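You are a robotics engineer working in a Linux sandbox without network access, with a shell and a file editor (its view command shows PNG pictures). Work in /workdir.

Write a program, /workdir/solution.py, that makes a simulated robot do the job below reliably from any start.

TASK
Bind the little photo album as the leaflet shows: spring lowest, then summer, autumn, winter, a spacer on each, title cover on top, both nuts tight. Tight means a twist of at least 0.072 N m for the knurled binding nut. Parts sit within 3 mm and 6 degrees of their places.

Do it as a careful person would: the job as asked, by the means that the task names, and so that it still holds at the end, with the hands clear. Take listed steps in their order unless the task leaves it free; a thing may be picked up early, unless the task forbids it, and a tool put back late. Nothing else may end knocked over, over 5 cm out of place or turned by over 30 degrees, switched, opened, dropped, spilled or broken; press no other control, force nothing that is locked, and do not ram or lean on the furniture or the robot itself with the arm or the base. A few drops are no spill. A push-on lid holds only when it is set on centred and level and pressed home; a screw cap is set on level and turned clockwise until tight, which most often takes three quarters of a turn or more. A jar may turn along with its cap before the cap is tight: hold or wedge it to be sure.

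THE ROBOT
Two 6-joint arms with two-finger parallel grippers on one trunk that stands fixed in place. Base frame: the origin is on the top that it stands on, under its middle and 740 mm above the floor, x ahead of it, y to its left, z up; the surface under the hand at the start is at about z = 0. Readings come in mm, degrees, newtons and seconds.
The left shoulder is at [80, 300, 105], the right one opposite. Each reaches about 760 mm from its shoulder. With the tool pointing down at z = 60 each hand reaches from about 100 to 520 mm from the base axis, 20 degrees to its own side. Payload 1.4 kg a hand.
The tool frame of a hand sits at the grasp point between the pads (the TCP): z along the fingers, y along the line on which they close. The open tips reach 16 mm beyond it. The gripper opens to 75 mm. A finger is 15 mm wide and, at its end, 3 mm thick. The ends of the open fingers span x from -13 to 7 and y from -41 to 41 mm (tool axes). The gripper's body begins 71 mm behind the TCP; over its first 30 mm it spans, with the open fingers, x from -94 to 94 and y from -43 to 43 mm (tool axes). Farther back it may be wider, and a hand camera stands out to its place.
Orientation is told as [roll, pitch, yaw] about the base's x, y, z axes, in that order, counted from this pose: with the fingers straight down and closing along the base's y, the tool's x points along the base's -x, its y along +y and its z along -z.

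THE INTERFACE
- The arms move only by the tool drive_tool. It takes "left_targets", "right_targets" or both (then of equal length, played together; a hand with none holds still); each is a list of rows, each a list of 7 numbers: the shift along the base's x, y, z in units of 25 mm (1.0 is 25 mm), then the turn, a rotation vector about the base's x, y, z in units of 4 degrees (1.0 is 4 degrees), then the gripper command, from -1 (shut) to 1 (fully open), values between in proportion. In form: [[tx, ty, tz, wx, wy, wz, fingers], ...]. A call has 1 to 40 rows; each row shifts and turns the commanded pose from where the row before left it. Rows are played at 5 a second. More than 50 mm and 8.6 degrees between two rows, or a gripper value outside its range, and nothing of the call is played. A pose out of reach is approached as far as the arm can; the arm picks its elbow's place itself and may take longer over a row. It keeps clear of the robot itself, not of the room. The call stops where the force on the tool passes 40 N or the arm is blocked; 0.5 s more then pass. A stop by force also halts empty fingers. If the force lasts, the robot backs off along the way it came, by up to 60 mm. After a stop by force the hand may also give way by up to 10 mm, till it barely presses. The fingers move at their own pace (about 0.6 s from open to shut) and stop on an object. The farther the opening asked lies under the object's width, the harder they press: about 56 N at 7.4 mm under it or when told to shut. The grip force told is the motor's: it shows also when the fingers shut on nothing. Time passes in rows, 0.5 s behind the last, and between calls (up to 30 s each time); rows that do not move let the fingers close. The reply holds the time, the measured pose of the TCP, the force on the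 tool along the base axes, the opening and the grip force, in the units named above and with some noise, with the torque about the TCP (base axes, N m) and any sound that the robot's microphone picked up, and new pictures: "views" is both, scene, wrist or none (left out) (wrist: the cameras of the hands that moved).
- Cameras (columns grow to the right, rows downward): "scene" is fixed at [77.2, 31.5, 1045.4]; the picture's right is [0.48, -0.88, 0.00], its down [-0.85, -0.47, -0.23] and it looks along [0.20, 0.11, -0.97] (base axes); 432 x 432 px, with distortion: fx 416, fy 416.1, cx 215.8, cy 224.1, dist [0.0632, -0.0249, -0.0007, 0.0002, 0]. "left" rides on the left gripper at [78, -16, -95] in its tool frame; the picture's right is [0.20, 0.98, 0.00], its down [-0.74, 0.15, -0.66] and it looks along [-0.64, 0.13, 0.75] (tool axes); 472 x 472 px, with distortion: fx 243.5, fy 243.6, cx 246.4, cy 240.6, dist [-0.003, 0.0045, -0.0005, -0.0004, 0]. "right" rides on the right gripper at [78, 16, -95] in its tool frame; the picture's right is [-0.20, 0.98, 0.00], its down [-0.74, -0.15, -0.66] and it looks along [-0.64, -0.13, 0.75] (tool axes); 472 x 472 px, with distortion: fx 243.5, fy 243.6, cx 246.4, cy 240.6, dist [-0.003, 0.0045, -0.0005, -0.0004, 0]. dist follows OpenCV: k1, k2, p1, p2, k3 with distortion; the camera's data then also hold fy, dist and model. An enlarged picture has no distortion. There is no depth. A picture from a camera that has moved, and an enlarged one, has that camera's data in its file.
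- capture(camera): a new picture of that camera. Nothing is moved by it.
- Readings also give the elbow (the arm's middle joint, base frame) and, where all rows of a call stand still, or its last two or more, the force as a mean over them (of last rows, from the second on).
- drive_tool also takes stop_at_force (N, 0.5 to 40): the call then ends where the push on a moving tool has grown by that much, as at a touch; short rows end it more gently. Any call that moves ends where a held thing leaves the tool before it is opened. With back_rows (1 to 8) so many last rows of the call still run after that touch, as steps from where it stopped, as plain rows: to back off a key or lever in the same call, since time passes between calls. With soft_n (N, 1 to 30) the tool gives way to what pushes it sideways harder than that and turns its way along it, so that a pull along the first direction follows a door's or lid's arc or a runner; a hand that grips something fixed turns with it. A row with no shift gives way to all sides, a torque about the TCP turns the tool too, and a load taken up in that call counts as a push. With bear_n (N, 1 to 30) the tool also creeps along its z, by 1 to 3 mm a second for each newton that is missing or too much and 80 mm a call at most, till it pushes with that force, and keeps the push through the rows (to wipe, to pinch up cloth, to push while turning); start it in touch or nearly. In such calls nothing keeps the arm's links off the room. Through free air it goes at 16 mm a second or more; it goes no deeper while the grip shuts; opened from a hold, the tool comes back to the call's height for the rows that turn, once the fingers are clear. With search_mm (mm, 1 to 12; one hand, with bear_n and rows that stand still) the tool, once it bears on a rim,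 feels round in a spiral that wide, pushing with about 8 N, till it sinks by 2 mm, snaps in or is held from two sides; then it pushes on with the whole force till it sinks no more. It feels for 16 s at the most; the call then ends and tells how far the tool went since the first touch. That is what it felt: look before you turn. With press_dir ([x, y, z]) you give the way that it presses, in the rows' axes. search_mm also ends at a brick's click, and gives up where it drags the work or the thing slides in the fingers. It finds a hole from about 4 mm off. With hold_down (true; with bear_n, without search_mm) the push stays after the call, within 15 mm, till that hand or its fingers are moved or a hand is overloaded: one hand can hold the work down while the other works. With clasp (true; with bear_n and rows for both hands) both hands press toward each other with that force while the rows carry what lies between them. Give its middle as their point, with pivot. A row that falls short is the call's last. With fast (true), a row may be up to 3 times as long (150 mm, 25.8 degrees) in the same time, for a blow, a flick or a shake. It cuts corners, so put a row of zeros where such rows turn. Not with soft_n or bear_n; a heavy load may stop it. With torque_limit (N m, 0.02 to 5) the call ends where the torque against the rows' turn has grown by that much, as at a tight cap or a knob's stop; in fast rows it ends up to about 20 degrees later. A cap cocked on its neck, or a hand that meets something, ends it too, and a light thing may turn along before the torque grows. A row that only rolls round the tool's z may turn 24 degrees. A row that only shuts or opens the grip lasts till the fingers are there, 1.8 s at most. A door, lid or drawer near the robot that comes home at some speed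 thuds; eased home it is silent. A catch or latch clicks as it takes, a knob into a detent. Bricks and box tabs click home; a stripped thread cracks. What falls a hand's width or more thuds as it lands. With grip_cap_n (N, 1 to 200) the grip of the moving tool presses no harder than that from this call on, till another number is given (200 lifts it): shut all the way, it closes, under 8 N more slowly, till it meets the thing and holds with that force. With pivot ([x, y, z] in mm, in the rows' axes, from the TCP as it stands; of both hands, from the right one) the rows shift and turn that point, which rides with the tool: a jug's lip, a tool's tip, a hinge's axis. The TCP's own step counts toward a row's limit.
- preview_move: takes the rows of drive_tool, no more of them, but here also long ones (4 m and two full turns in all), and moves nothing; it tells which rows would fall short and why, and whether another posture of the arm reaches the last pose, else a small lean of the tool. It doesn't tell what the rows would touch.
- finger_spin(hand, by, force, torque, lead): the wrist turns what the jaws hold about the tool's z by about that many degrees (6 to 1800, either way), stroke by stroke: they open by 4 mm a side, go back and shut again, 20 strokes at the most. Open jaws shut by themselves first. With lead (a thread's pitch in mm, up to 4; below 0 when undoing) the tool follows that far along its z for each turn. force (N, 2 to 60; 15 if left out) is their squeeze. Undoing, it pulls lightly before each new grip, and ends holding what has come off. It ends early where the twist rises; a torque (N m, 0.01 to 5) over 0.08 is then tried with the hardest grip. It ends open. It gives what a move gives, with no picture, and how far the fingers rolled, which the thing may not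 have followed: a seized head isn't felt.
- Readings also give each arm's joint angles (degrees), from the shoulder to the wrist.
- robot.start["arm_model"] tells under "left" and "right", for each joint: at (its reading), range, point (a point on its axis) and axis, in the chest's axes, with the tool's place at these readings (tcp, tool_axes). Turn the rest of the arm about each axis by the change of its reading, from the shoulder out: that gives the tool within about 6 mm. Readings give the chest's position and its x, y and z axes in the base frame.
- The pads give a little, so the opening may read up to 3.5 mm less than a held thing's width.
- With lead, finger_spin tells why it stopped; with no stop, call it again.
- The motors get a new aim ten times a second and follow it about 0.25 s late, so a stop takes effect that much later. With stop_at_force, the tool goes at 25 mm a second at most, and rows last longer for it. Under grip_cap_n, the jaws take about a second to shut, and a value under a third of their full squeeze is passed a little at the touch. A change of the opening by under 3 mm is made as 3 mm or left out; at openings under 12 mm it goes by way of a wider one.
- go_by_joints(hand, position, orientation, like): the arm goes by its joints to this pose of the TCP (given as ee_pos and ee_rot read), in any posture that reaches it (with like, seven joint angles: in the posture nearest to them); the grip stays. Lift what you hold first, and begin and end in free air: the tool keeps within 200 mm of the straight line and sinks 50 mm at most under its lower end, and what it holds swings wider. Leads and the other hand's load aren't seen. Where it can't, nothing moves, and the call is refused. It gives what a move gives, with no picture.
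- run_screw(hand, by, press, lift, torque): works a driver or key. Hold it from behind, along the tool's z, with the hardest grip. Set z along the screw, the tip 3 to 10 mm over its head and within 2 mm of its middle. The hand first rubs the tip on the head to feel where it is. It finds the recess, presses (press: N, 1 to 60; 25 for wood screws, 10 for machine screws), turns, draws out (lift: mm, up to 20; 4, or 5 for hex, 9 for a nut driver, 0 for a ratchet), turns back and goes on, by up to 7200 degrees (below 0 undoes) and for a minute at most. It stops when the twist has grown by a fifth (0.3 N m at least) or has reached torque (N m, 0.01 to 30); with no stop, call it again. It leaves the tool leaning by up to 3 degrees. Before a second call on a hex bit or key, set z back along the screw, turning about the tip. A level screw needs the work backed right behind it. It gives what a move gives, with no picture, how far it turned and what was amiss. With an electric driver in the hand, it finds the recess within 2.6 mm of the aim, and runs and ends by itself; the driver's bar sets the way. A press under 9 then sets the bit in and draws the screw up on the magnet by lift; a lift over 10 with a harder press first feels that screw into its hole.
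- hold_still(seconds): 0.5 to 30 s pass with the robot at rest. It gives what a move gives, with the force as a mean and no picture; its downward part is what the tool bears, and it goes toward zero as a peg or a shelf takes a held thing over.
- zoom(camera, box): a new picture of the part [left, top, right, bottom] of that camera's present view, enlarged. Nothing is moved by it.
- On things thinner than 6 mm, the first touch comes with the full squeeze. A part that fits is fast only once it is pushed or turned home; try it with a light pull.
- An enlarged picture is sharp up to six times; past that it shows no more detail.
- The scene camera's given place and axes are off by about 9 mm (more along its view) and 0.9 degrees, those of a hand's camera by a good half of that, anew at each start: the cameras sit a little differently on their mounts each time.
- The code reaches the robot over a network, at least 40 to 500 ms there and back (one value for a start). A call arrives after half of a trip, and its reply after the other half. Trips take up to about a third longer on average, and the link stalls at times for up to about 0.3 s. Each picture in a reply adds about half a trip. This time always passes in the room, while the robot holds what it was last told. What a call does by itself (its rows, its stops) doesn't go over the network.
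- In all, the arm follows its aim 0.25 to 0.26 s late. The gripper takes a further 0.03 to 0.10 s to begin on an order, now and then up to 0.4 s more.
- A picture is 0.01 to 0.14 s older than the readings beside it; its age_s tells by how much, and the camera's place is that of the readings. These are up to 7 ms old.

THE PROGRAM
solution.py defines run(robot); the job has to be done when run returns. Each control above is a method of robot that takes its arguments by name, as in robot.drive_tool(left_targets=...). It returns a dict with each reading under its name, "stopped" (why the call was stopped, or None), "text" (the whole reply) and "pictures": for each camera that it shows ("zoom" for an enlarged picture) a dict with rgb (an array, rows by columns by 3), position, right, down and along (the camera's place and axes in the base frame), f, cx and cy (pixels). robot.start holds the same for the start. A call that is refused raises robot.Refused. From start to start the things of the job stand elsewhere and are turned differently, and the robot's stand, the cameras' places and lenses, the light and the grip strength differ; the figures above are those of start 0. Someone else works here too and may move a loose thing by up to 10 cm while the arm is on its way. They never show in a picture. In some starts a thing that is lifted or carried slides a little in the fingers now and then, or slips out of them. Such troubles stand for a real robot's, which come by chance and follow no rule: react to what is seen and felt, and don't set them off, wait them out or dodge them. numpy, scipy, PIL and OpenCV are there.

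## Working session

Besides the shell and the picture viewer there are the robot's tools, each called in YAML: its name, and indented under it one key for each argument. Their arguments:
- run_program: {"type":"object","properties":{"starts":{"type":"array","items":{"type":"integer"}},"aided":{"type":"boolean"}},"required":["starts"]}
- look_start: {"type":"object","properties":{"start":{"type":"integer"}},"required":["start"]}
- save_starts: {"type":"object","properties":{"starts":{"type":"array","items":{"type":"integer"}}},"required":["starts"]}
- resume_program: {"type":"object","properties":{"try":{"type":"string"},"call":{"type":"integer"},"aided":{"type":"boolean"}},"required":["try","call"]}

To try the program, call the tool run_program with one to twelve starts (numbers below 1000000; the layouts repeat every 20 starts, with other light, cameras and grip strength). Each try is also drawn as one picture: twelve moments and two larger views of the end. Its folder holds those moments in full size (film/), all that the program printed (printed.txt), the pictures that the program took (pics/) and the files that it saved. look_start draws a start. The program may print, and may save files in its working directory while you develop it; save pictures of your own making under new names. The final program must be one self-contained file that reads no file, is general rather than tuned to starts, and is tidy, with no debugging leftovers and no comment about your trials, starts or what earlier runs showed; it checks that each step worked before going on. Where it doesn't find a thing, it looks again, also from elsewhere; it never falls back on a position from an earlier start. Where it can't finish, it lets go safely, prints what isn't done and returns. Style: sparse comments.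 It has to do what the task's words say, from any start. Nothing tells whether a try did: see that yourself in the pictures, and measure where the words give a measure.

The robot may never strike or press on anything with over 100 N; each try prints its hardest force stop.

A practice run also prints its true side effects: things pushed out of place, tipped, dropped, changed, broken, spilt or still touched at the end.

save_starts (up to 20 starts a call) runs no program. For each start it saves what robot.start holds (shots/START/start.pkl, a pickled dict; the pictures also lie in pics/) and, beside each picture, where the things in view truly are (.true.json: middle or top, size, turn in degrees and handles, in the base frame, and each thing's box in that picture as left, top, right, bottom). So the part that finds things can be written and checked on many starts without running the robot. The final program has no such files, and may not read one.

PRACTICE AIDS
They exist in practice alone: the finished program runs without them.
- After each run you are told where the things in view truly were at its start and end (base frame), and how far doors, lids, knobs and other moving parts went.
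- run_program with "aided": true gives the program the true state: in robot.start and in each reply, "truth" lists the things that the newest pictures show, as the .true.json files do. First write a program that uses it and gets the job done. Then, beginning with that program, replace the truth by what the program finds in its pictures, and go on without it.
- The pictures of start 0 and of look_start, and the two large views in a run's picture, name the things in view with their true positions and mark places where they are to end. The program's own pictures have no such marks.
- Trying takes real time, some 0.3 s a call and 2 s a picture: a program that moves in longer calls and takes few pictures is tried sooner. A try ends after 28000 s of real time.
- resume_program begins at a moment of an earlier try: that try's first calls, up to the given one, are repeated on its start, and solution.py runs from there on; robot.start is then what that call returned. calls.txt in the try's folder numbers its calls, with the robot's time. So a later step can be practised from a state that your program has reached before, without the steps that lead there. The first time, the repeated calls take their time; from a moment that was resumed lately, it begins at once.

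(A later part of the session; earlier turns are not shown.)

run_program:
  starts: [41,42,44,46,49,50,51,52,53,54,55,56]

```text
start 41: the program crashed; ended at 205 s after 104 calls; force stops 0; side effects: none; picture: runs/031_start41/film.png
truly, at the start (base frame, mm): green album page middle [349.0, -378.0, 20.0], turned -96.0 degrees; spacer strip middle [417.0, -12.0, 19.0], turned -90.0 degrees; yellow album page middle [450.0, 178.0, 20.0], turned -85.0 degrees; spacer strip middle [417.0, -70.0, 19.0], turned -90.0 degrees; orange album page middle [435.0, -387.0, 20.0], turned -96.0 degrees; spacer strip middle [417.0, -128.0, 19.0], turned -90.0 degrees; blue album page middle [363.0, 170.0, 20.0], turned -85.0 degrees; spacer strip middle [417.0, -186.0, 19.0], turned -90.0 degrees; title cover middle [277.0, 161.0, 19.0], turned -85.0 degrees; knurled binding nut middle [232.0, -435.0, 15.0], turned -84.0 degrees; blue craft board middle [349.0, -378.0, 9.0], turned -96.0 degrees; blue craft board middle [363.0, 170.0, 9.0], turned -85.0 degrees; blue craft board middle [342.0, -99.0, 9.0], turned -90.0 degrees; back cover middle [302.0, -99.0, 26.0], turned -90.0 degrees; leaflet middle [607.0, -99.0, 133.0], turned -90.0 degrees
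truly, at the end (base frame, mm): green album page middle [349.0, -379.0, 20.0], turned -96.0 degrees; spacer strip middle [417.0, -12.0, 19.0], turned -90.0 degrees; yellow album page middle [450.0, 178.0, 20.0], turned -85.0 degrees; spacer strip middle [417.0, -70.0, 19.0], turned -90.0 degrees; orange album page middle [435.0, -387.0, 20.0], turned -96.0 degrees; spacer strip middle [417.0, -128.0, 19.0], turned -90.0 degrees; blue album page middle [363.0, 170.0, 20.0], turned -85.0 degrees; spacer strip middle [417.0, -186.0, 19.0], turned -90.0 degrees; title cover middle [277.0, 161.0, 19.0], turned -85.0 degrees; knurled binding nut middle [232.0, -435.0, 15.0], turned -84.0 degrees; knurled binding nut middle [252.0, -328.0, 15.0], turned -92.0 degrees; back cover middle [302.0, -99.0, 26.0], turned -90.0 degrees; blue craft board middle [342.0, -99.0, 9.0], turned -90.0 degrees; blue craft board middle [363.0, 170.0, 9.0], turned -85.0 degrees; leaflet middle [607.0, -99.0, 133.0], turned -90.0 degrees; blue craft board middle [349.0, -378.0, 9.0], turned -96.0 degrees
Traceback (most recent call last):
  File "solution.py", line 1721, in run
    step()
    ~~~~^^
  File "solution.py", line 1307, in stack
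    if carried and self.is_home(arm, layer, False):
                   ~~~~~~~~~~~~^^^^^^^^^^^^^^^^^^^
  File "solution.py", line 1291, in is_home
    seen = self.on_posts(arm, layer)
  File "solution.py", line 1266, in on_posts
    print("   seated", view.n, view.info, offset)  #D
                               ^^^^^^^^^
AttributeError: 'View' object has no attribute 'info'

start 42: the program ran to its end; ended at 1900 s after 1061 calls; force stops 0; side effects: none; picture: runs/031_start42/film.png
truly, at the start (base frame, mm): green album page middle [341.0, -417.0, 20.0], turned -92.0 degrees; spacer strip middle [417.0, -83.0, 19.0], turned -90.0 degrees; yellow album page middle [411.0, 123.0, 20.0], turned -86.0 degrees; spacer strip middle [417.0, -141.0, 19.0], turned -90.0 degrees; orange album page middle [428.0, -421.0, 20.0], turned -92.0 degrees; spacer strip middle [417.0, -199.0, 19.0], turned -90.0 degrees; blue album page middle [324.0, 117.0, 20.0], turned -86.0 degrees; spacer strip middle [417.0, -257.0, 19.0], turned -90.0 degrees; title cover middle [238.0, 111.0, 19.0], turned -86.0 degrees; knurled binding nut middle [288.0, -513.0, 6.0], turned -5.0 degrees; knurled binding nut middle [257.0, -469.0, 15.0], turned -58.0 degrees; blue craft board middle [324.0, 117.0, 9.0], turned -86.0 degrees; blue craft board middle [341.0, -417.0, 9.0], turned -92.0 degrees; blue craft board middle [342.0, -170.0, 9.0], turned -90.0 degrees; back cover middle [302.0, -170.0, 26.0], turned -90.0 degrees; leaflet middle [607.0, -170.0, 133.0], turned -90.0 degrees
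truly, at the end (base frame, mm): green album page middle [306.0, -166.0, 14.0], turned -91.0 degrees; spacer strip middle [307.0, -103.0, 15.0], turned -91.0 degrees; yellow album page middle [305.0, -166.0, 19.0], turned -91.0 degrees; spacer strip middle [306.0, -103.0, 20.0], turned -91.0 degrees; orange album page middle [305.0, -166.0, 24.0], turned -91.0 degrees; spacer strip middle [306.0, -103.0, 25.0], turned -91.0 degrees; blue album page middle [305.0, -165.0, 29.0], turned -91.0 degrees; spacer strip middle [306.0, -103.0, 30.0], turned -90.0 degrees; title cover middle [305.0, -166.0, 33.0], turned -90.0 degrees; knurled binding nut middle [325.0, -103.0, 41.0], turned -37.0 degrees; knurled binding nut middle [287.0, -103.0, 41.0], turned 87.0 degrees; blue craft board middle [324.0, 117.0, 9.0], turned -86.0 degrees; blue craft board middle [341.0, -417.0, 9.0], turned -92.0 degrees; back cover middle [305.0, -166.0, 26.0], turned -91.0 degrees; blue craft board middle [345.0, -167.0, 9.0], turned -91.0 degrees
The album is bound and both nuts are tight.

start 44: the program ran to its end; ended at 1614 s after 963 calls; force stops 0; side effects: none; picture: runs/031_start44/film.png
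truly, at the start (base frame, mm): green album page middle [332.0, -72.0, 20.0], turned -89.0 degrees; spacer strip middle [417.0, 271.0, 19.0], turned -90.0 degrees; yellow album page middle [393.0, 489.0, 20.0], turned -70.0 degrees; spacer strip middle [417.0, 213.0, 19.0], turned -90.0 degrees; orange album page middle [419.0, -69.0, 20.0], turned -89.0 degrees; spacer strip middle [417.0, 155.0, 19.0], turned -90.0 degrees; blue album page middle [311.0, 459.0, 20.0], turned -70.0 degrees; spacer strip middle [417.0, 97.0, 19.0], turned -90.0 degrees; title cover middle [229.0, 429.0, 19.0], turned -70.0 degrees; knurled binding nut middle [216.0, -51.0, 15.0], turned 16.0 degrees; knurled binding nut middle [253.0, -153.0, 15.0], turned 104.0 degrees; blue craft board middle [332.0, -72.0, 9.0], turned -89.0 degrees; blue craft board middle [311.0, 459.0, 9.0], turned -70.0 degrees; blue craft board middle [342.0, 184.0, 9.0], turned -90.0 degrees; back cover middle [302.0, 184.0, 26.0], turned -90.0 degrees
truly, at the end (base frame, mm): yellow album page middle [302.0, 185.0, 19.0], turned -89.0 degrees; blue album page middle [301.0, 185.0, 29.0], turned -89.0 degrees; title cover middle [301.0, 185.0, 33.0], turned -89.0 degrees; knurled binding nut middle [320.0, 248.0, 41.0], turned 94.0 degrees; knurled binding nut middle [282.0, 247.0, 41.0], turned 167.0 degrees; blue craft board middle [311.0, 459.0, 9.0], turned -70.0 degrees; back cover middle [302.0, 184.0, 26.0], turned -89.0 degrees; blue craft board middle [342.0, 185.0, 9.0], turned -90.0 degrees
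The album is bound and both nuts are tight.

start 46: the program ran to its end; ended at 1812 s after 1126 calls; force stops 0; side effects: none; picture: runs/031_start46/film.png
truly, at the start (base frame, mm): green album page middle [343.0, -64.0, 20.0], turned -90.0 degrees; spacer strip middle [417.0, 271.0, 19.0], turned -90.0 degrees; yellow album page middle [402.0, 444.0, 20.0], turned -89.0 degrees; spacer strip middle [417.0, 213.0, 19.0], turned -90.0 degrees; orange album page middle [430.0, -63.0, 20.0], turned -90.0 degrees; spacer strip middle [417.0, 155.0, 19.0], turned -90.0 degrees; blue album page middle [315.0, 443.0, 20.0], turned -89.0 degrees; spacer strip middle [417.0, 97.0, 19.0], turned -90.0 degrees; title cover middle [228.0, 442.0, 19.0], turned -89.0 degrees; knurled binding nut middle [248.0, -4.0, 15.0], turned -80.0 degrees; knurled binding nut middle [258.0, -99.0, 15.0], turned -90.0 degrees; blue craft board middle [342.0, 184.0, 9.0], turned -90.0 degrees; back cover middle [302.0, 184.0, 26.0], turned -90.0 degrees; blue craft board middle [315.0, 443.0, 9.0], turned -89.0 degrees; blue craft board middle [343.0, -64.0, 9.0], turned -90.0 degrees; leaflet middle [607.0, 184.0, 133.0], turned -90.0 degrees
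truly, at the end (base frame, mm): green album page middle [303.0, 185.0, 14.0], turned -90.0 degrees; orange album page middle [302.0, 185.0, 24.0], turned -91.0 degrees; blue album page middle [303.0, 185.0, 29.0], turned -89.0 degrees; title cover middle [303.0, 185.0, 33.0], turned -89.0 degrees; knurled binding nut middle [321.0, 248.0, 41.0], turned 51.0 degrees; knurled binding nut middle [283.0, 247.0, 41.0], turned 130.0 degrees; blue craft board middle [315.0, 443.0, 9.0], turned -89.0 degrees; blue craft board middle [343.0, -64.0, 9.0], turned -90.0 degrees; back cover middle [303.0, 185.0, 26.0], turned -90.0 degrees; blue craft board middle [343.0, 185.0, 9.0], turned -90.0 degrees
The album is bound and both nuts are tight.

start 49: the program ran to its end; ended at 1607 s after 982 calls; force stops 0; side effects: none; picture: runs/031_start49/film.png
truly, at the start (base frame, mm): green album page middle [342.0, -415.0, 20.0], turned -90.0 degrees; spacer strip middle [417.0, -83.0, 19.0], turned -90.0 degrees; yellow album page middle [400.0, 82.0, 20.0], turned -84.0 degrees; spacer strip middle [417.0, -141.0, 19.0], turned -90.0 degrees; orange album page middle [429.0, -415.0, 20.0], turned -90.0 degrees; spacer strip middle [417.0, -199.0, 19.0], turned -90.0 degrees; blue album page middle [314.0, 74.0, 20.0], turned -84.0 degrees; spacer strip middle [417.0, -257.0, 19.0], turned -90.0 degrees; title cover middle [227.0, 65.0, 19.0], turned -84.0 degrees; blue craft board middle [342.0, -415.0, 9.0], turned -90.0 degrees; blue craft board middle [342.0, -170.0, 9.0], turned -90.0 degrees; back cover middle [302.0, -170.0, 26.0], turned -90.0 degrees; blue craft board middle [314.0, 74.0, 9.0], turned -84.0 degrees; leaflet middle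 [607.0, -170.0, 133.0], turned -90.0 degrees
truly, at the end (base frame, mm): green album page middle [305.0, -167.0, 14.0], turned -89.0 degrees; spacer strip middle [303.0, -104.0, 15.0], turned -89.0 degrees; yellow album page middle [304.0, -167.0, 19.0], turned -89.0 degrees; spacer strip middle [303.0, -104.0, 20.0], turned -89.0 degrees; orange album page middle [303.0, -167.0, 24.0], turned -89.0 degrees; spacer strip middle [303.0, -104.0, 25.0], turned -90.0 degrees; blue album page middle [303.0, -167.0, 29.0], turned -90.0 degrees; spacer strip middle [303.0, -104.0, 30.0], turned -90.0 degrees; title cover middle [304.0, -167.0, 33.0], turned -89.0 degrees; knurled binding nut middle [322.0, -105.0, 41.0], turned 133.0 degrees; knurled binding nut middle [284.0, -104.0, 41.0], turned -111.0 degrees; blue craft board middle [342.0, -415.0, 9.0], turned -90.0 degrees; blue craft board middle [314.0, 74.0, 9.0], turned -84.0 degrees; back cover middle [303.0, -168.0, 26.0], turned -90.0 degrees; blue craft board middle [343.0, -168.0, 9.0], turned -90.0 degrees
The album is bound and both nuts are tight.

start 50: the program ran to its end; ended at 1767 s after 932 calls; force stops 0; side effects: none; picture: runs/031_start50/film.png
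truly, at the start (base frame, mm): green album page middle [325.0, -411.0, 20.0], turned -94.0 degrees; spacer strip middle [417.0, -83.0, 19.0], turned -90.0 degrees; yellow album page middle [411.0, 106.0, 20.0], turned -92.0 degrees; spacer strip middle [417.0, -141.0, 19.0], turned -90.0 degrees; orange album page middle [412.0, -417.0, 20.0], turned -94.0 degrees; spacer strip middle [417.0, -199.0, 19.0], turned -90.0 degrees; blue album page middle [324.0, 108.0, 20.0], turned -92.0 degrees; spacer strip middle [417.0, -257.0, 19.0], turned -90.0 degrees; title cover middle [237.0, 110.0, 19.0], turned -92.0 degrees; knurled binding nut middle [238.0, -439.0, 15.0], turned -94.0 degrees; blue craft board middle [324.0, 108.0, 9.0], turned -92.0 degrees; blue craft board middle [325.0, -411.0, 9.0], turned -94.0 degrees; blue craft board middle [342.0, -170.0, 9.0], turned -90.0 degrees; back cover middle [302.0, -170.0, 26.0], turned -90.0 degrees; leaflet middle [607.0, -170.0, 133.0], turned -90.0 degrees
truly, at the end (base frame, mm): green album page middle [304.0, -167.0, 14.0], turned -90.0 degrees; spacer strip middle [304.0, -104.0, 15.0], turned -90.0 degrees; yellow album page middle [304.0, -167.0, 19.0], turned -90.0 degrees; spacer strip middle [304.0, -104.0, 20.0], turned -90.0 degrees; orange album page middle [304.0, -167.0, 24.0], turned -90.0 degrees; spacer strip middle [304.0, -104.0, 25.0], turned -90.0 degrees; blue album page middle [303.0, -167.0, 29.0], turned -90.0 degrees; spacer strip middle [304.0, -104.0, 30.0], turned -90.0 degrees; title cover middle [304.0, -167.0, 33.0], turned -90.0 degrees; knurled binding nut middle [285.0, -104.0, 41.0], turned -134.0 degrees; knurled binding nut middle [323.0, -104.0, 41.0], turned 48.0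 degrees; blue craft board middle [325.0, -411.0, 9.0], turned -94.0 degrees; blue craft board middle [324.0, 108.0, 9.0], turned -92.0 degrees; back cover middle [304.0, -167.0, 26.0], turned -90.0 degrees; blue craft board middle [344.0, -168.0, 9.0], turned -91.0 degrees
The album is bound and both nuts are tight.

start 51: the program ran to its end; ended at 1593 s after 831 calls; force stops 0; side effects: none; picture: runs/031_start51/film.png
truly, at the start (base frame, mm): green album page middle [321.0, -96.0, 20.0], turned -81.0 degrees; spacer strip middle [417.0, 271.0, 19.0], turned -90.0 degrees; yellow album page middle [425.0, 450.0, 20.0], turned -97.0 degrees; spacer strip middle [417.0, 213.0, 19.0], turned -90.0 degrees; orange album page middle [407.0, -83.0, 20.0], turned -81.0 degrees; spacer strip middle [417.0, 155.0, 19.0], turned -90.0 degrees; blue album page middle [338.0, 461.0, 20.0], turned -97.0 degrees; spacer strip middle [417.0, 97.0, 19.0], turned -90.0 degrees; title cover middle [252.0, 472.0, 19.0], turned -97.0 degrees; knurled binding nut middle [211.0, -67.0, 15.0], turned 151.0 degrees; knurled binding nut middle [211.0, -146.0, 15.0], turned 133.0 degrees; blue craft board middle [321.0, -96.0, 9.0], turned -81.0 degrees; blue craft board middle [338.0, 461.0, 9.0], turned -97.0 degrees; blue craft board middle [342.0, 184.0, 9.0], turned -90.0 degrees; back cover middle [302.0, 184.0, 26.0], turned -90.0 degrees
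truly, at the end (base frame, mm): green album page middle [301.0, 184.0, 14.0], turned -90.0 degrees; yellow album page middle [301.0, 184.0, 19.0], turned -90.0 degrees; orange album page middle [301.0, 184.0, 24.0], turned -90.0 degrees; blue album page middle [301.0, 184.0, 29.0], turned -90.0 degrees; title cover middle [301.0, 185.0, 33.0], turned -90.0 degrees; knurled binding nut middle [320.0, 247.0, 41.0], turned -86.0 degrees; knurled binding nut middle [282.0, 247.0, 41.0], turned -35.0 degrees; blue craft board middle [338.0, 461.0, 9.0], turned -97.0 degrees; back cover middle [301.0, 184.0, 26.0], turned -90.0 degrees; blue craft board middle [342.0, 184.0, 9.0], turned -90.0 degrees; blue craft board middle [321.0, -96.0, 9.0], turned -81.0 degrees
The album is bound and both nuts are tight.

start 52: the program ran to its end; ended at 1503 s after 912 calls; force stops 0; side effects: none; picture: runs/031_start52/film.png
truly, at the start (base frame, mm): green album page middle [337.0, -66.0, 20.0], turned -92.0 degrees; spacer strip middle [417.0, 271.0, 19.0], turned -90.0 degrees; yellow album page middle [384.0, 456.0, 20.0], turned -86.0 degrees; spacer strip middle [417.0, 213.0, 19.0], turned -90.0 degrees; orange album page middle [424.0, -68.0, 20.0], turned -92.0 degrees; spacer strip middle [417.0, 155.0, 19.0], turned -90.0 degrees; blue album page middle [297.0, 449.0, 20.0], turned -86.0 degrees; spacer strip middle [417.0, 97.0, 19.0], turned -90.0 degrees; title cover middle [210.0, 443.0, 19.0], turned -86.0 degrees; knurled binding nut middle [233.0, 5.0, 15.0], turned -35.0 degrees; knurled binding nut middle [216.0, -123.0, 15.0], turned 73.0 degrees; blue craft board middle [337.0, -66.0, 9.0], turned -92.0 degrees; blue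 craft board middle [297.0, 449.0, 9.0], turned -86.0 degrees; blue craft board middle [342.0, 184.0, 9.0], turned -90.0 degrees; back cover middle [302.0, 184.0, 26.0], turned -90.0 degrees
truly, at the end (base frame, mm): green album page middle [301.0, 185.0, 14.0], turned -90.0 degrees; orange album page middle [300.0, 185.0, 24.0], turned -90.0 degrees; blue album page middle [301.0, 185.0, 29.0], turned -90.0 degrees; title cover middle [301.0, 185.0, 33.0], turned -89.0 degrees; knurled binding nut middle [320.0, 248.0, 41.0], turned 80.0 degrees; knurled binding nut middle [282.0, 248.0, 41.0], turned 135.0 degrees; blue craft board middle [297.0, 449.0, 9.0], turned -86.0 degrees; blue craft board middle [337.0, -66.0, 9.0], turned -92.0 degrees; back cover middle [301.0, 185.0, 26.0], turned -89.0 degrees; blue craft board middle [341.0, 185.0, 9.0], turned -90.0 degrees
The album is bound and both nuts are tight.

start 53: the program ran to its end; ended at 1665 s after 947 calls; force stops 0; side effects: none; picture: runs/031_start53/film.png
truly, at the start (base frame, mm): green album page middle [328.0, -349.0, 20.0], turned -88.0 degrees; spacer strip middle [417.0, -12.0, 19.0], turned -90.0 degrees; yellow album page middle [439.0, 196.0, 20.0], turned -83.0 degrees; spacer strip middle [417.0, -70.0, 19.0], turned -90.0 degrees; orange album page middle [415.0, -346.0, 20.0], turned -88.0 degrees; spacer strip middle [417.0, -128.0, 19.0], turned -90.0 degrees; blue album page middle [352.0, 186.0, 20.0], turned -83.0 degrees; spacer strip middle [417.0, -186.0, 19.0], turned -90.0 degrees; title cover middle [266.0, 175.0, 19.0], turned -83.0 degrees; knurled binding nut middle [220.0, -289.0, 15.0], turned 162.0 degrees; knurled binding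 nut middle [212.0, -410.0, 15.0], turned 159.0 degrees; blue craft board middle [352.0, 186.0, 9.0], turned -83.0 degrees; blue craft board middle [328.0, -349.0, 9.0], turned -88.0 degrees; blue craft board middle [342.0, -99.0, 9.0], turned -90.0 degrees; back cover middle [302.0, -99.0, 26.0], turned -90.0 degrees; leaflet middle [607.0, -99.0, 133.0], turned -90.0 degrees
truly, at the end (base frame, mm): green album page middle [304.0, -96.0, 14.0], turned -90.0 degrees; spacer strip middle [304.0, -33.0, 15.0], turned -90.0 degrees; yellow album page middle [304.0, -96.0, 19.0], turned -90.0 degrees; spacer strip middle [304.0, -33.0, 20.0], turned -90.0 degrees; orange album page middle [304.0, -96.0, 24.0], turned -90.0 degrees; spacer strip middle [304.0, -33.0, 25.0], turned -90.0 degrees; blue album page middle [303.0, -96.0, 29.0], turned -91.0 degrees; spacer strip middle [304.0, -33.0, 30.0], turned -91.0 degrees; title cover middle [303.0, -95.0, 33.0], turned -91.0 degrees; knurled binding nut middle [285.0, -33.0, 41.0], turned -36.0 degrees; knurled binding nut middle [323.0, -33.0, 41.0], turned -30.0 degrees; blue craft board middle [328.0, -349.0, 9.0], turned -88.0 degrees; blue craft board middle [352.0, 186.0, 9.0], turned -83.0 degrees; back cover middle [304.0, -96.0, 26.0], turned -91.0 degrees
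The album is bound and both nuts are tight.

start 54: the program ran to its end; ended at 1521 s after 886 calls; force stops 0; side effects: none; picture: runs/031_start54/film.png
truly, at the start (base frame, mm): green album page middle [342.0, -415.0, 20.0], turned -90.0 degrees; spacer strip middle [417.0, -83.0, 19.0], turned -90.0 degrees; yellow album page middle [381.0, 133.0, 20.0], turned -72.0 degrees; spacer strip middle [417.0, -141.0, 19.0], turned -90.0 degrees; orange album page middle [429.0, -415.0, 20.0], turned -90.0 degrees; spacer strip middle [417.0, -199.0, 19.0], turned -90.0 degrees; blue album page middle [299.0, 106.0, 20.0], turned -72.0 degrees; spacer strip middle [417.0, -257.0, 19.0], turned -90.0 degrees; title cover middle [216.0, 78.0, 19.0], turned -72.0 degrees; knurled binding nut middle [466.0, -508.0, 6.0], turned -36.0 degrees; knurled binding nut middle [309.0, -512.0, 7.0], turned -2.0 degrees; blue craft board middle [299.0, 106.0, 9.0], turned -72.0 degrees; blue craft board middle [342.0, -415.0, 9.0], turned -90.0 degrees; blue craft board middle [342.0, -170.0, 9.0], turned -90.0 degrees; back cover middle [302.0, -170.0, 26.0], turned -90.0 degrees; leaflet middle [607.0, -170.0, 133.0], turned -90.0 degrees
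truly, at the end (base frame, mm): green album page middle [303.0, -168.0, 14.0], turned -90.0 degrees; spacer strip middle [302.0, -105.0, 15.0], turned -90.0 degrees; yellow album page middle [302.0, -168.0, 19.0], turned -90.0 degrees; spacer strip middle [302.0, -105.0, 20.0], turned -90.0 degrees; orange album page middle [302.0, -168.0, 24.0], turned -90.0 degrees; spacer strip middle [302.0, -105.0, 25.0], turned -90.0 degrees; blue album page middle [302.0, -168.0, 29.0], turned -90.0 degrees; spacer strip middle [302.0, -105.0, 30.0], turned -90.0 degrees; title cover middle [302.0, -168.0, 33.0], turned -90.0 degrees; knurled binding nut middle [283.0, -105.0, 41.0], turned 118.0 degrees; knurled binding nut middle [321.0, -105.0, 41.0], turned -51.0 degrees; blue craft board middle [299.0, 106.0, 9.0], turned -72.0 degrees; blue craft board middle [342.0, -415.0, 9.0], turned -90.0 degrees; back cover middle [302.0, -168.0, 26.0], turned -90.0 degrees; blue craft board middle [342.0, -168.0, 9.0], turned -90.0 degrees
The album is bound and both nuts are tight.

start 55: the program crashed; ended at 579 s after 333 calls; force stops 0; side effects: none; picture: runs/031_start55/film.png
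truly, at the start (base frame, mm): green album page middle [306.0, -406.0, 20.0], turned -95.0 degrees; spacer strip middle [417.0, -83.0, 19.0], turned -90.0 degrees; yellow album page middle [403.0, 79.0, 20.0], turned -90.0 degrees; spacer strip middle [417.0, -141.0, 19.0], turned -90.0 degrees; orange album page middle [392.0, -413.0, 20.0], turned -95.0 degrees; spacer strip middle [417.0, -199.0, 19.0], turned -90.0 degrees; blue album page middle [316.0, 79.0, 20.0], turned -90.0 degrees; spacer strip middle [417.0, -257.0, 19.0], turned -90.0 degrees; title cover middle [229.0, 79.0, 19.0], turned -90.0 degrees; knurled binding nut middle [211.0, -347.0, 15.0], turned -116.0 degrees; knurled binding nut middle [258.0, -501.0, 6.0], turned -61.0 degrees; blue craft board middle [342.0, -170.0, 9.0], turned -90.0 degrees; blue craft board middle [306.0, -406.0, 9.0], turned -95.0 degrees; back cover middle [302.0, -170.0, 26.0], turned -90.0 degrees; blue craft board middle [316.0, 79.0, 9.0], turned -90.0 degrees; leaflet middle [607.0, -170.0, 133.0], turned -90.0 degrees
truly, at the end (base frame, mm): green album page middle [302.0, -171.0, 15.0], turned -90.0 degrees; spacer strip middle [302.0, -108.0, 15.0], turned -90.0 degrees; yellow album page middle [302.0, -170.0, 19.0], turned -90.0 degrees; spacer strip middle [302.0, -108.0, 20.0], turned -90.0 degrees; orange album page middle [302.0, -170.0, 24.0], turned -90.0 degrees; spacer strip middle [302.0, -108.0, 25.0], turned -90.0 degrees; blue album page middle [317.0, 79.0, 20.0], turned -90.0 degrees; spacer strip middle [417.0, -257.0, 19.0], turned -90.0 degrees; title cover middle [229.0, 79.0, 19.0], turned -90.0 degrees; knurled binding nut middle [211.0, -347.0, 15.0], turned -115.0 degrees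; knurled binding nut middle [258.0, -501.0, 6.0], turned -61.0 degrees; back cover middle [302.0, -170.0, 26.0], turned -90.0 degrees; blue craft board middle [342.0, -170.0, 9.0], turned -90.0 degrees; blue craft board middle [316.0, 79.0, 9.0], turned -90.0 degrees; blue craft board middle [306.0, -406.0, 9.0], turned -95.0 degrees; leaflet middle [607.0, -170.0, 133.0], turned -90.0 degrees
Traceback (most recent call last):
  File "solution.py", line 1721, in run
    step()
    ~~~~^^
  File "solution.py", line 1307, in stack
    if carried and self.is_home(arm, layer, False):
                   ~~~~~~~~~~~~^^^^^^^^^^^^^^^^^^^
  File "solution.py", line 1291, in is_home
    seen = self.on_posts(arm, layer)
  File "solution.py", line 1266, in on_posts
    print("   seated", view.n, view.info, offset)  #D
                               ^^^^^^^^^
AttributeError: 'View' object has no attribute 'info'

start 56: the program crashed; ended at 1471 s after 1100 calls; force stops 0; side effects: vane was changed; picture: runs/031_start56/film.png
truly, at the start (base frame, mm): green album page middle [342.0, -415.0, 20.0], turned -90.0 degrees; spacer strip middle [417.0, -83.0, 19.0], turned -90.0 degrees; yellow album page middle [403.0, 99.0, 20.0], turned -97.0 degrees; spacer strip middle [417.0, -141.0, 19.0], turned -90.0 degrees; orange album page middle [429.0, -415.0, 20.0], turned -90.0 degrees; spacer strip middle [417.0, -199.0, 19.0], turned -90.0 degrees; blue album page middle [317.0, 109.0, 20.0], turned -97.0 degrees; spacer strip middle [417.0, -257.0, 19.0], turned -90.0 degrees; title cover middle [231.0, 119.0, 19.0], turned -97.0 degrees; knurled binding nut middle [282.0, -509.0, 6.0], turned 2.0 degrees; knurled binding nut middle [233.0,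 -385.0, 15.0], turned -165.0 degrees; blue craft board middle [317.0, 109.0, 9.0], turned -97.0 degrees; blue craft board middle [342.0, -415.0, 9.0], turned -90.0 degrees; blue craft board middle [342.0, -170.0, 9.0], turned -90.0 degrees; back cover middle [302.0, -170.0, 26.0], turned -90.0 degrees; leaflet middle [607.0, -170.0, 133.0], turned -90.0 degrees
truly, at the end (base frame, mm): green album page middle [303.0, -171.0, 15.0], turned -90.0 degrees; spacer strip middle [303.0, -108.0, 15.0], turned -90.0 degrees; yellow album page middle [302.0, -170.0, 19.0], turned -90.0 degrees; spacer strip middle [303.0, -108.0, 20.0], turned -90.0 degrees; orange album page middle [302.0, -171.0, 24.0], turned -90.0 degrees; spacer strip middle [303.0, -108.0, 25.0], turned -90.0 degrees; blue album page middle [302.0, -170.0, 29.0], turned -91.0 degrees; spacer strip middle [303.0, -108.0, 30.0], turned -90.0 degrees; title cover middle [230.0, 120.0, 19.0], turned -96.0 degrees; knurled binding nut middle [282.0, -509.0, 6.0], turned 2.0 degrees; knurled binding nut middle [233.0, -385.0, 15.0], turned -165.0 degrees; back cover middle [303.0, -170.0, 26.0], turned -90.0 degrees; blue craft board middle [342.0, -170.0, 9.0], turned -90.0 degrees; blue craft board middle [317.0, 109.0, 9.0], turned -97.0 degrees; blue craft board middle [342.0, -415.0, 9.0], turned -90.0 degrees; leaflet middle [607.0, -170.0, 133.0], turned -90.0 degrees
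Traceback (most recent call last):
  File "solution.py", line 1721, in run
    step()
    ~~~~^^
  File "solution.py", line 1307, in stack
    if carried and self.is_home(arm, layer, False):
                   ~~~~~~~~~~~~^^^^^^^^^^^^^^^^^^^
  File "solution.py", line 1291, in is_home
    seen = self.on_posts(arm, layer)
  File "solution.py", line 1266, in on_posts
    print("   seated", view.n, view.info, offset)  #D
                               ^^^^^^^^^
AttributeError: 'View' object has no attribute 'info'
```

```bash
cd /workdir; grep -h USAGE runs/031_*/trace.txt | tr '\n' ';'; echo; for s in 41 42 44 46 49 50 51 52 53 54 55 56; do echo -n "$s: "; awk '/^STATE/{if(n)printf "%d/%d ",l,n; n=0; l=0} /   offset/{n++; if(p==1&&$0!~/xx/)l++; p=0} /step -/{p=1} END{printf "%d/%d ",l,n}' runs/031_start$s/trace.txt; grep -o "^LOST [a-z]*\|^THROUGH\|^UNREACH\|blocked\|height [-0-9.]\{4\}" runs/031_start$s/trace.txt | grep -v height | tr '\n' ','; grep height runs/031_start$s/trace.txt | tail -1 | cut -c1-15; done; grep -v "settle\|   step" runs/031_start41/trace.txt | tail -22 | cut -c1-150; grep -v "settle\|   step" runs/031_start55/trace.txt | tail -14 | cut -c1-150
```

```text
USAGE 15 s 196 MB;USAGE 51 s 194 MB;USAGE 40 s 193 MB;USAGE 47 s 192 MB;USAGE 52 s 194 MB;USAGE 43 s 194 MB;USAGE 38 s 194 MB;USAGE 37 s 192 MB;USAGE 45 s 195 MB;USAGE 43 s 194 MB;USAGE 25 s 195 MB;USAGE 60 s 197 MB;
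41: 0/4 LOST spring,42: 1/3 1/3 4/28 1/3 1/4 1/3 1/11 1/4 1/7 0/0 LOST nut,   height -0.16
44: 1/3 1/3 1/4 3/15 1/3 1/3 1/7 1/5 2/11 0/0    height 0.163
46: 2/10 4/19 1/7 1/3 3/15 2/6 2/6 3/13 1/4 0/0    height 0.033
49: 1/6 1/3 1/7 1/3 2/8 1/3 1/7 1/3 1/5 0/0 LOST winter,   height 0.051
50: 1/3 1/3 1/5 2/6 1/3 1/3 2/14 1/3 1/8 0/0    height 0.204
51: 1/4 1/4 1/3 1/4 1/3 2/7 1/3 1/3 1/3 0/0 blocked,LOST nut,   height -0.48
52: 1/4 1/5 1/4 1/6 1/4 1/4 1/5 1/4 1/4 0/0    height 1.797
53: 1/4 2/12 1/6 1/3 1/3 1/3 2/9 1/3 1/4 0/0    height 0.602
54: 1/4 1/3 2/10 1/4 1/3 1/3 2/9 1/4 1/6 0/0    height -0.21
55: 1/4 1/3 1/3 1/4 1/3 1/3 0/0 LOST winter,   height 0.651
56: 1/3 1/4 2/21 1/3 1/3 1/3 7/53 1/3 4/30 LOST winter,LOST title,   height -0.09
   width 55.4 14.1
   in hand 33 ([0.97, 1.0, 1.0], 0.12) [ 1.81  0.25  0.13  0.34 -0.11 -0.15]
   in hand 34 ([0.94, 1.0, 0.93], 0.09) [-0.05 -0.02 -0.02 -0.03  0.03  0.03]
   jig 35 ([111, 121], [40, 16], 0.99, 0.07) [-0.15  0.79  0.01  0.12  0.03  0.01]
   offset [-1.04 -1.49 60.5  -0.16  0.01  0.13] [ 0.2 -0.1  0.7]
   in hand 36 ([0.98, 1.0, 0.95], 0.11) [ 0.07  0.12 -0.07 -0.11  0.04 -0.06]
   jig 37 ([117, 122], [40, 12], 0.98, 0.06) [-0.49  0.32  0.02  0.02  0.    0.08]
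   offset [-0.88 -0.97 46.45 -0.55  0.26  0.02] [-0.7 -0.1  0.1]
   in hand 38 ([0.95, 0.76, 0.97], 0.2) [-0.05 -0.03  0.02  0.13 -0.22  0.02]
   jig 39 ([114, 123], [40, 13], 1.0, 0.07) [-0.07  0.03  0.15  0.01  0.01  0.01]
   offset [-1.4   0.15 46.96 -0.4   0.03  0.04] [0.4 0.3 0.2]
   in hand 40 ([0.96, 1.0, 0.92], 0.11) [ 0.06 -0.05 -0.04 -0.06  0.2  -0.03]
   jig 41 ([114, 122], [40, 13], 0.99, 0.07) [ 0.12 -0.16  0.1  -0.01 -0.01 -0.03]
   offset [-1.61 -0.17 47.09 -0.53  0.29  0.  ] [-0.5 -1.5 -0.4]
   in hand 42 ([0.95, 1.0, 0.13], 0.07) [-0.09  1.3   0.01  0.12 -0.36  0.06]
   in hand 42 ([0.95, 1.0, 0.13], 0.08) [-0.09  1.31  0.01  0.12 -0.37  0.05]
   in hand 42 ([0.95, 1.0, 0.13], 0.08) [-0.09  1.31  0.    0.11 -0.36  0.05]
LOST spring [304.88 -22.8   43.86]
jig match 5.8 [313.67 -20.5    9.  ] -0.0 ([174, 234], [102, 152], 0.99, 0.06)
   refind [-0.56  0.28 -0.19 -0.07  0.    0.07]
   jig 44 ([218, 221], [60, 82], 0.98, 0.06) [-1.28  0.73  0.23  0.15  0.04  0.16]
USAGE 15 s 196 MB
   refit 109 ([0.73, 1.0, 1.0], 0.1) [ 0.8   1.06  0.04 -0.09 -0.01  0.21]
   grip error [ 0.06 -0.69  0.04  0.12 -0.1  -0.02]
   width 55.6 15.4
   in hand 110 ([0.62, 1.0, 0.73], 0.1) [-0.82 -0.8  -0.42 -0.04  0.01 -0.34]
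   in hand 111 ([0.56, 0.87, 0.52], 0.12) [ 0.04  0.08  0.06  0.11 -0.03  0.01]
   in hand 111 ([0.56, 0.87, 0.54], 0.12) [ 0.04  0.08  0.06  0.09 -0.03  0.  ]
   in hand 111 ([0.57, 0.85, 0.55], 0.1) [ 0.05  0.05  0.04  0.08 -0.04 -0.  ]
LOST winter [ 308.45 -115.56   53.62]
   detour [46. 38. 30. 23. 16. 10.  5.  1. -2. -4. -5. -5. -5. -3. -1.  2.  6. 10. 15. 20. 25. 31. 37. 44. 51.]
jig match 5.75 [ 313.59 -115.13    9.  ] -0.0 ([156, 269], [106, 115], 0.98, 0.07)
   refind [-0.36  0.19 -0.15 -0.01  0.06  0.08]
   detour [52. 45. 38. 32. 26. 20. 15. 11.  6.  3. -1. -3. -5. -6. -6. -5. -3.  0.  4.  9. 15. 22. 29. 37. 45.]
   jig 113 ([220, 192], [112, 99], 0.98, 0.06) [-0.96  0.01 -0.09 -0.08  0.04 -0.13]
USAGE 25 s 195 MB
```

View /workdir/runs/031_start56/film.png

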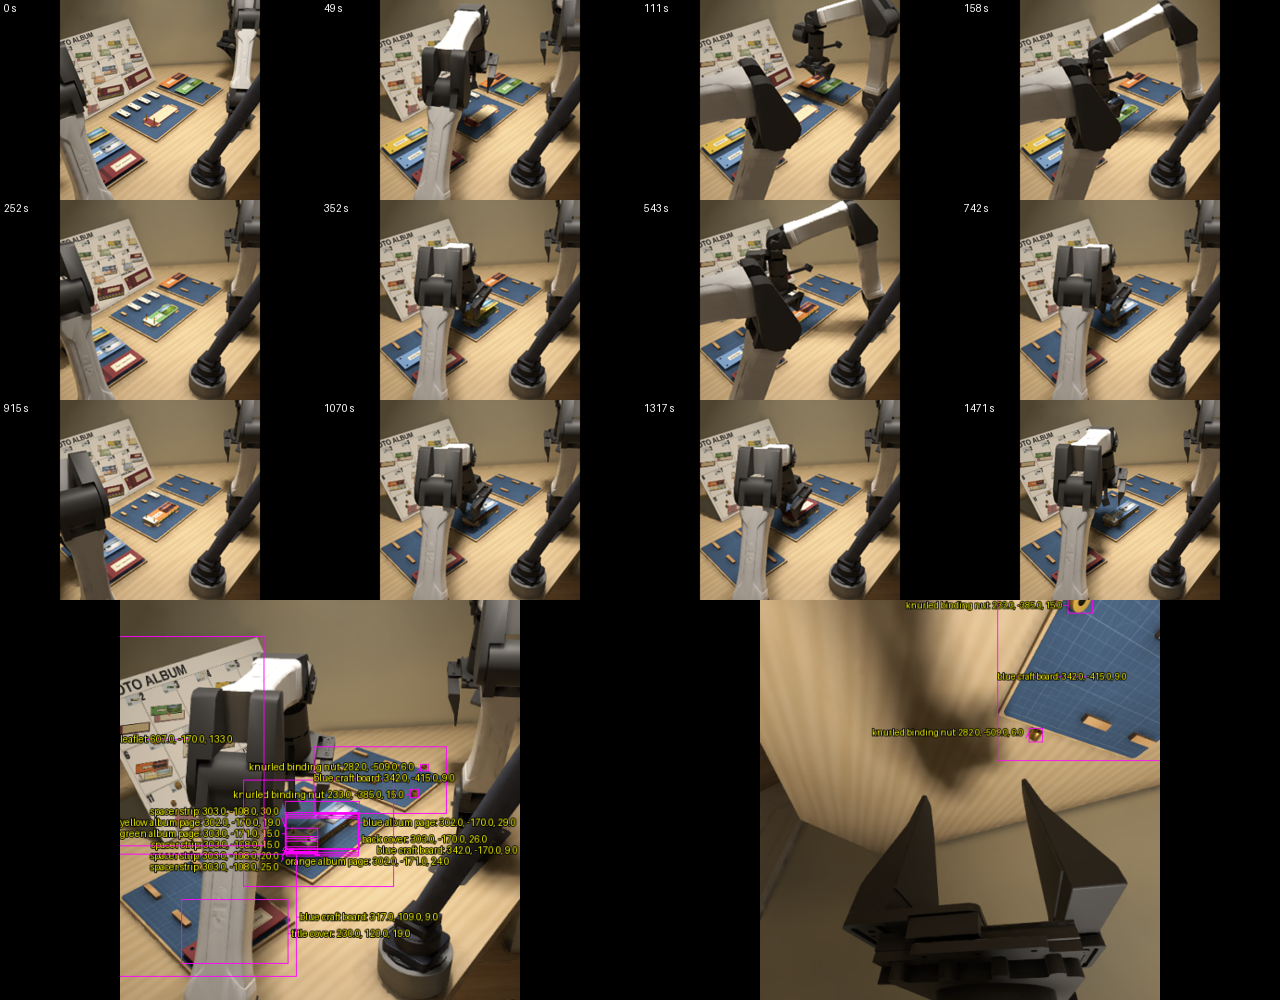

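```bash
cd /workdir; grep -n "STATE\|plan\|LOST\|stopped\|width" runs/031_start56/trace.txt | cut -c1-120 | tail -22; awk '/STATE .* 7$/{f=1} f' runs/031_start56/trace.txt | grep "offset\|step -2\|LOST" | cut -c1-100 | head -48; ls runs/031_start56/film; grep -ril vane runs/031_start56 shots/16 start0 2>/dev/null | head
```

```text
288:STATE 292 4
289:plan spacer right (90, 0, 0, np.float64(11.130273876700244))
302:   width 55.9 16.8
327:STATE 334 5
328:plan autumn right (90, 0, 0, np.float64(15.312161303434152))
339:   width 55.5 17.3
363:STATE 374 6
364:plan spacer right (90, 0, 0, np.float64(14.152853583235526))
375:   width 55.9 17.3
400:STATE 415 7
401:plan winter left (-90, 22, 0, np.float64(19.41735786080727))
425:   width 55.5 17.8
645:LOST winter [303.77 -96.53  44.19]
662:plan winter left (-90, 22, 0, np.float64(19.920049074708672))
688:   width 55.5 17.1
862:STATE 818 8
863:plan spacer right (90, 0, 0, np.float64(16.343463249370473))
881:   width 55.9 17.1
906:STATE 864 9
907:plan title left (-90, 22, 0, np.float64(19.447556128858565))
920:   width 55.5 16.5
1153:LOST title [303.79 -95.86  41.13]
   offset [ 0.02  2.23 58.97  0.56 -0.05  0.24] [-1.   2.4  0.1]
   offset [-0.25  1.15 45.96  0.61 -0.03  0.13] [ 0.3 -2.2  0.4]
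   offset [-0.46  1.04 47.38  0.62 -0.02  0.13] [ 0.5  0.5 -0.8]
      step -2 [303.31 -97.02  40.38] [ 1.2 -1.   2.3]
   offset [-0.71  1.49 44.05  0.27 -0.26  0.07] [ 1.2 -1.   2.3]
   offset [-2.62  3.98 47.29  0.75  0.04  0.07] [ 0.3 -1.1 -0.5]
   offset [-0.49  1.46 47.18  1.   -0.01 -0.15] [-0.7  0.2 -0.3]
   offset [-0.29  0.79 45.88  1.09  0.08 -0.14] [-0.9  0.4 -0.8]
   offset [-0.46  1.4  43.81  1.23  0.08 -0.09] [ 1.6 -1.7  3.2]
   offset [-1.31  2.88 47.96  1.44  0.28 -0.12] [ 0.8  0.9 -1. ]
   offset [-0.57  1.71 47.12  1.49  0.28 -0.16] [ 0.6 -1.3  0. ]
   offset [-0.57  1.96 45.84  1.59  0.46 -0.02] [ 0.5 -0.7 -0.6]
   offset [-0.29  1.33 47.34  1.58  0.39  0.02] [ 0.7 -1.5  0.3]
   offset [ 0.22  0.83 43.68  1.02  0.04  0.02] [ 1.6 -2.5  4. ]
   offset [-1.53  3.78 49.53  1.72  0.44  0.03] [-1.   0.1 -0.5]
   offset [-0.33  2.35 46.66  1.74  0.4   0.03] [-1.2  1.4 -1.1]
   offset [-0.32  2.49 45.55  1.82  0.56  0.02] [-1.1  1.3 -0.9]
   offset [ 0.31  1.44 47.53  1.75  0.39  0.05] [ 0.1 -0.7 -0.2]
   offset [ 0.27  1.5  47.46  1.78  0.41  0.03] [-0.4 -0.8 -0.4]
   offset [-0.16  0.66 43.76  1.3   0.24  0.14] [ 0.7 -2.   3.5]
   offset [-1.04  2.27 50.18  1.58  0.38  0.1 ] [-0.7  0.4 -0.5]
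   offset [-0.49  1.1  47.23  1.74  0.43  0.15] [-1.5  0.8 -1.7]
   offset [-1.4   2.26 44.17  1.69  0.58 -0.26] [-0.9 -0.5 -0.5]
   offset [-0.86  1.26 47.35  1.47  0.47 -0.27] [ 0.4  0.4 -0.6]
   offset [-1.32  2.23 46.67  1.63  0.7   0.03] [ 1.  -0.7  0.8]
   offset [-0.62  2.27 45.99  1.63  0.63  0.06] [-0.1 -1.4 -0.5]
   offset [-0.11  1.62 46.58  1.77  0.68  0.12] [ 0.7 -0.5  1.3]
   offset [-0.71  2.96 44.92  2.14  0.88  0.12] [ 0.5 -0.9  0.3]
   offset [-0.34  2.33 46.8   1.96  0.8   0.08] [ 4.7 -5.7  1.9]
   offset [-0.06  1.33 46.38  1.53  0.76  0.1 ] [ 0.3 -0.6  0.8]
   offset [-0.43  2.31 46.    1.63  0.85  0.04] [ 1.7 -2.1  0.4]
LOST winter [303.77 -96.53  44.19]
   offset [-0.03  2.51 58.36  1.02  0.2   0.31] [-0.5  0.8  0.4]
   offset [-1.55  1.19 45.77  1.13  0.25 -0.  ] [-0.9  1.  -0.1]
   offset [-1.55  1.18 46.24  1.25  0.34 -0.01] [-0.6  0.8 -0.1]
   offset [-1.15  1.02 45.82  1.41  0.35 -0.16] [ 0.2 -0.4  0.7]
   offset [-0.35  0.96 47.38  1.38  0.28 -0.11] [ 0.6 -1.1 -0.4]
   offset [-0.41  1.68 43.93  1.48  0.29 -0.1 ] [ 1.6 -1.9  3.3]
   offset [-2.02  4.62 46.7   1.94  0.67 -0.15] [-0.3  0.1 -0.6]
   offset [ 0.48  2.13 47.55  1.79  0.79  0.17] [-0.6  1.3 -0.4]
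   offset [ 0.25  1.64 46.23  1.68  0.99  0.1 ] [ 0.   0.  -0.5]
   offset [ 0.13  1.49 47.52  1.59  0.92  0.15] [-1.1  0.4 -0.4]
   offset [-0.16  2.37 45.87  1.8   1.03  0.14] [ 0.4 -1.3  0.4]
   offset [-0.16  0.86 47.81  1.39  0.89  0.07] [ 1.5 -0.8  1.1]
      step -2 [304.11 -98.19  41.08] [ 0.3 -1.3  2.6]
      step -2 [304.14 -98.29  40.88] [ 2.3 -2.1  6.1]
   offset [-0.2   1.26 43.88  0.78  0.39  0.08] [ 2.3 -2.1  6.1]
   offset [-2.16  4.5  47.51  1.36  0.86 -0.02] [-0.6  0.2 -1.3]
00_0s.png
01_49s.png
02_111s.png
03_158s.png
04_252s.png
05_352s.png
06_543s.png
07_742s.png
08_915s.png
09_1070s.png
10_1317s.png
11_1471s.png
runs/031_start56/pics/791_left.png
runs/031_start56/pics/263_zoom.png
runs/031_start56/pics/804_left.png
```

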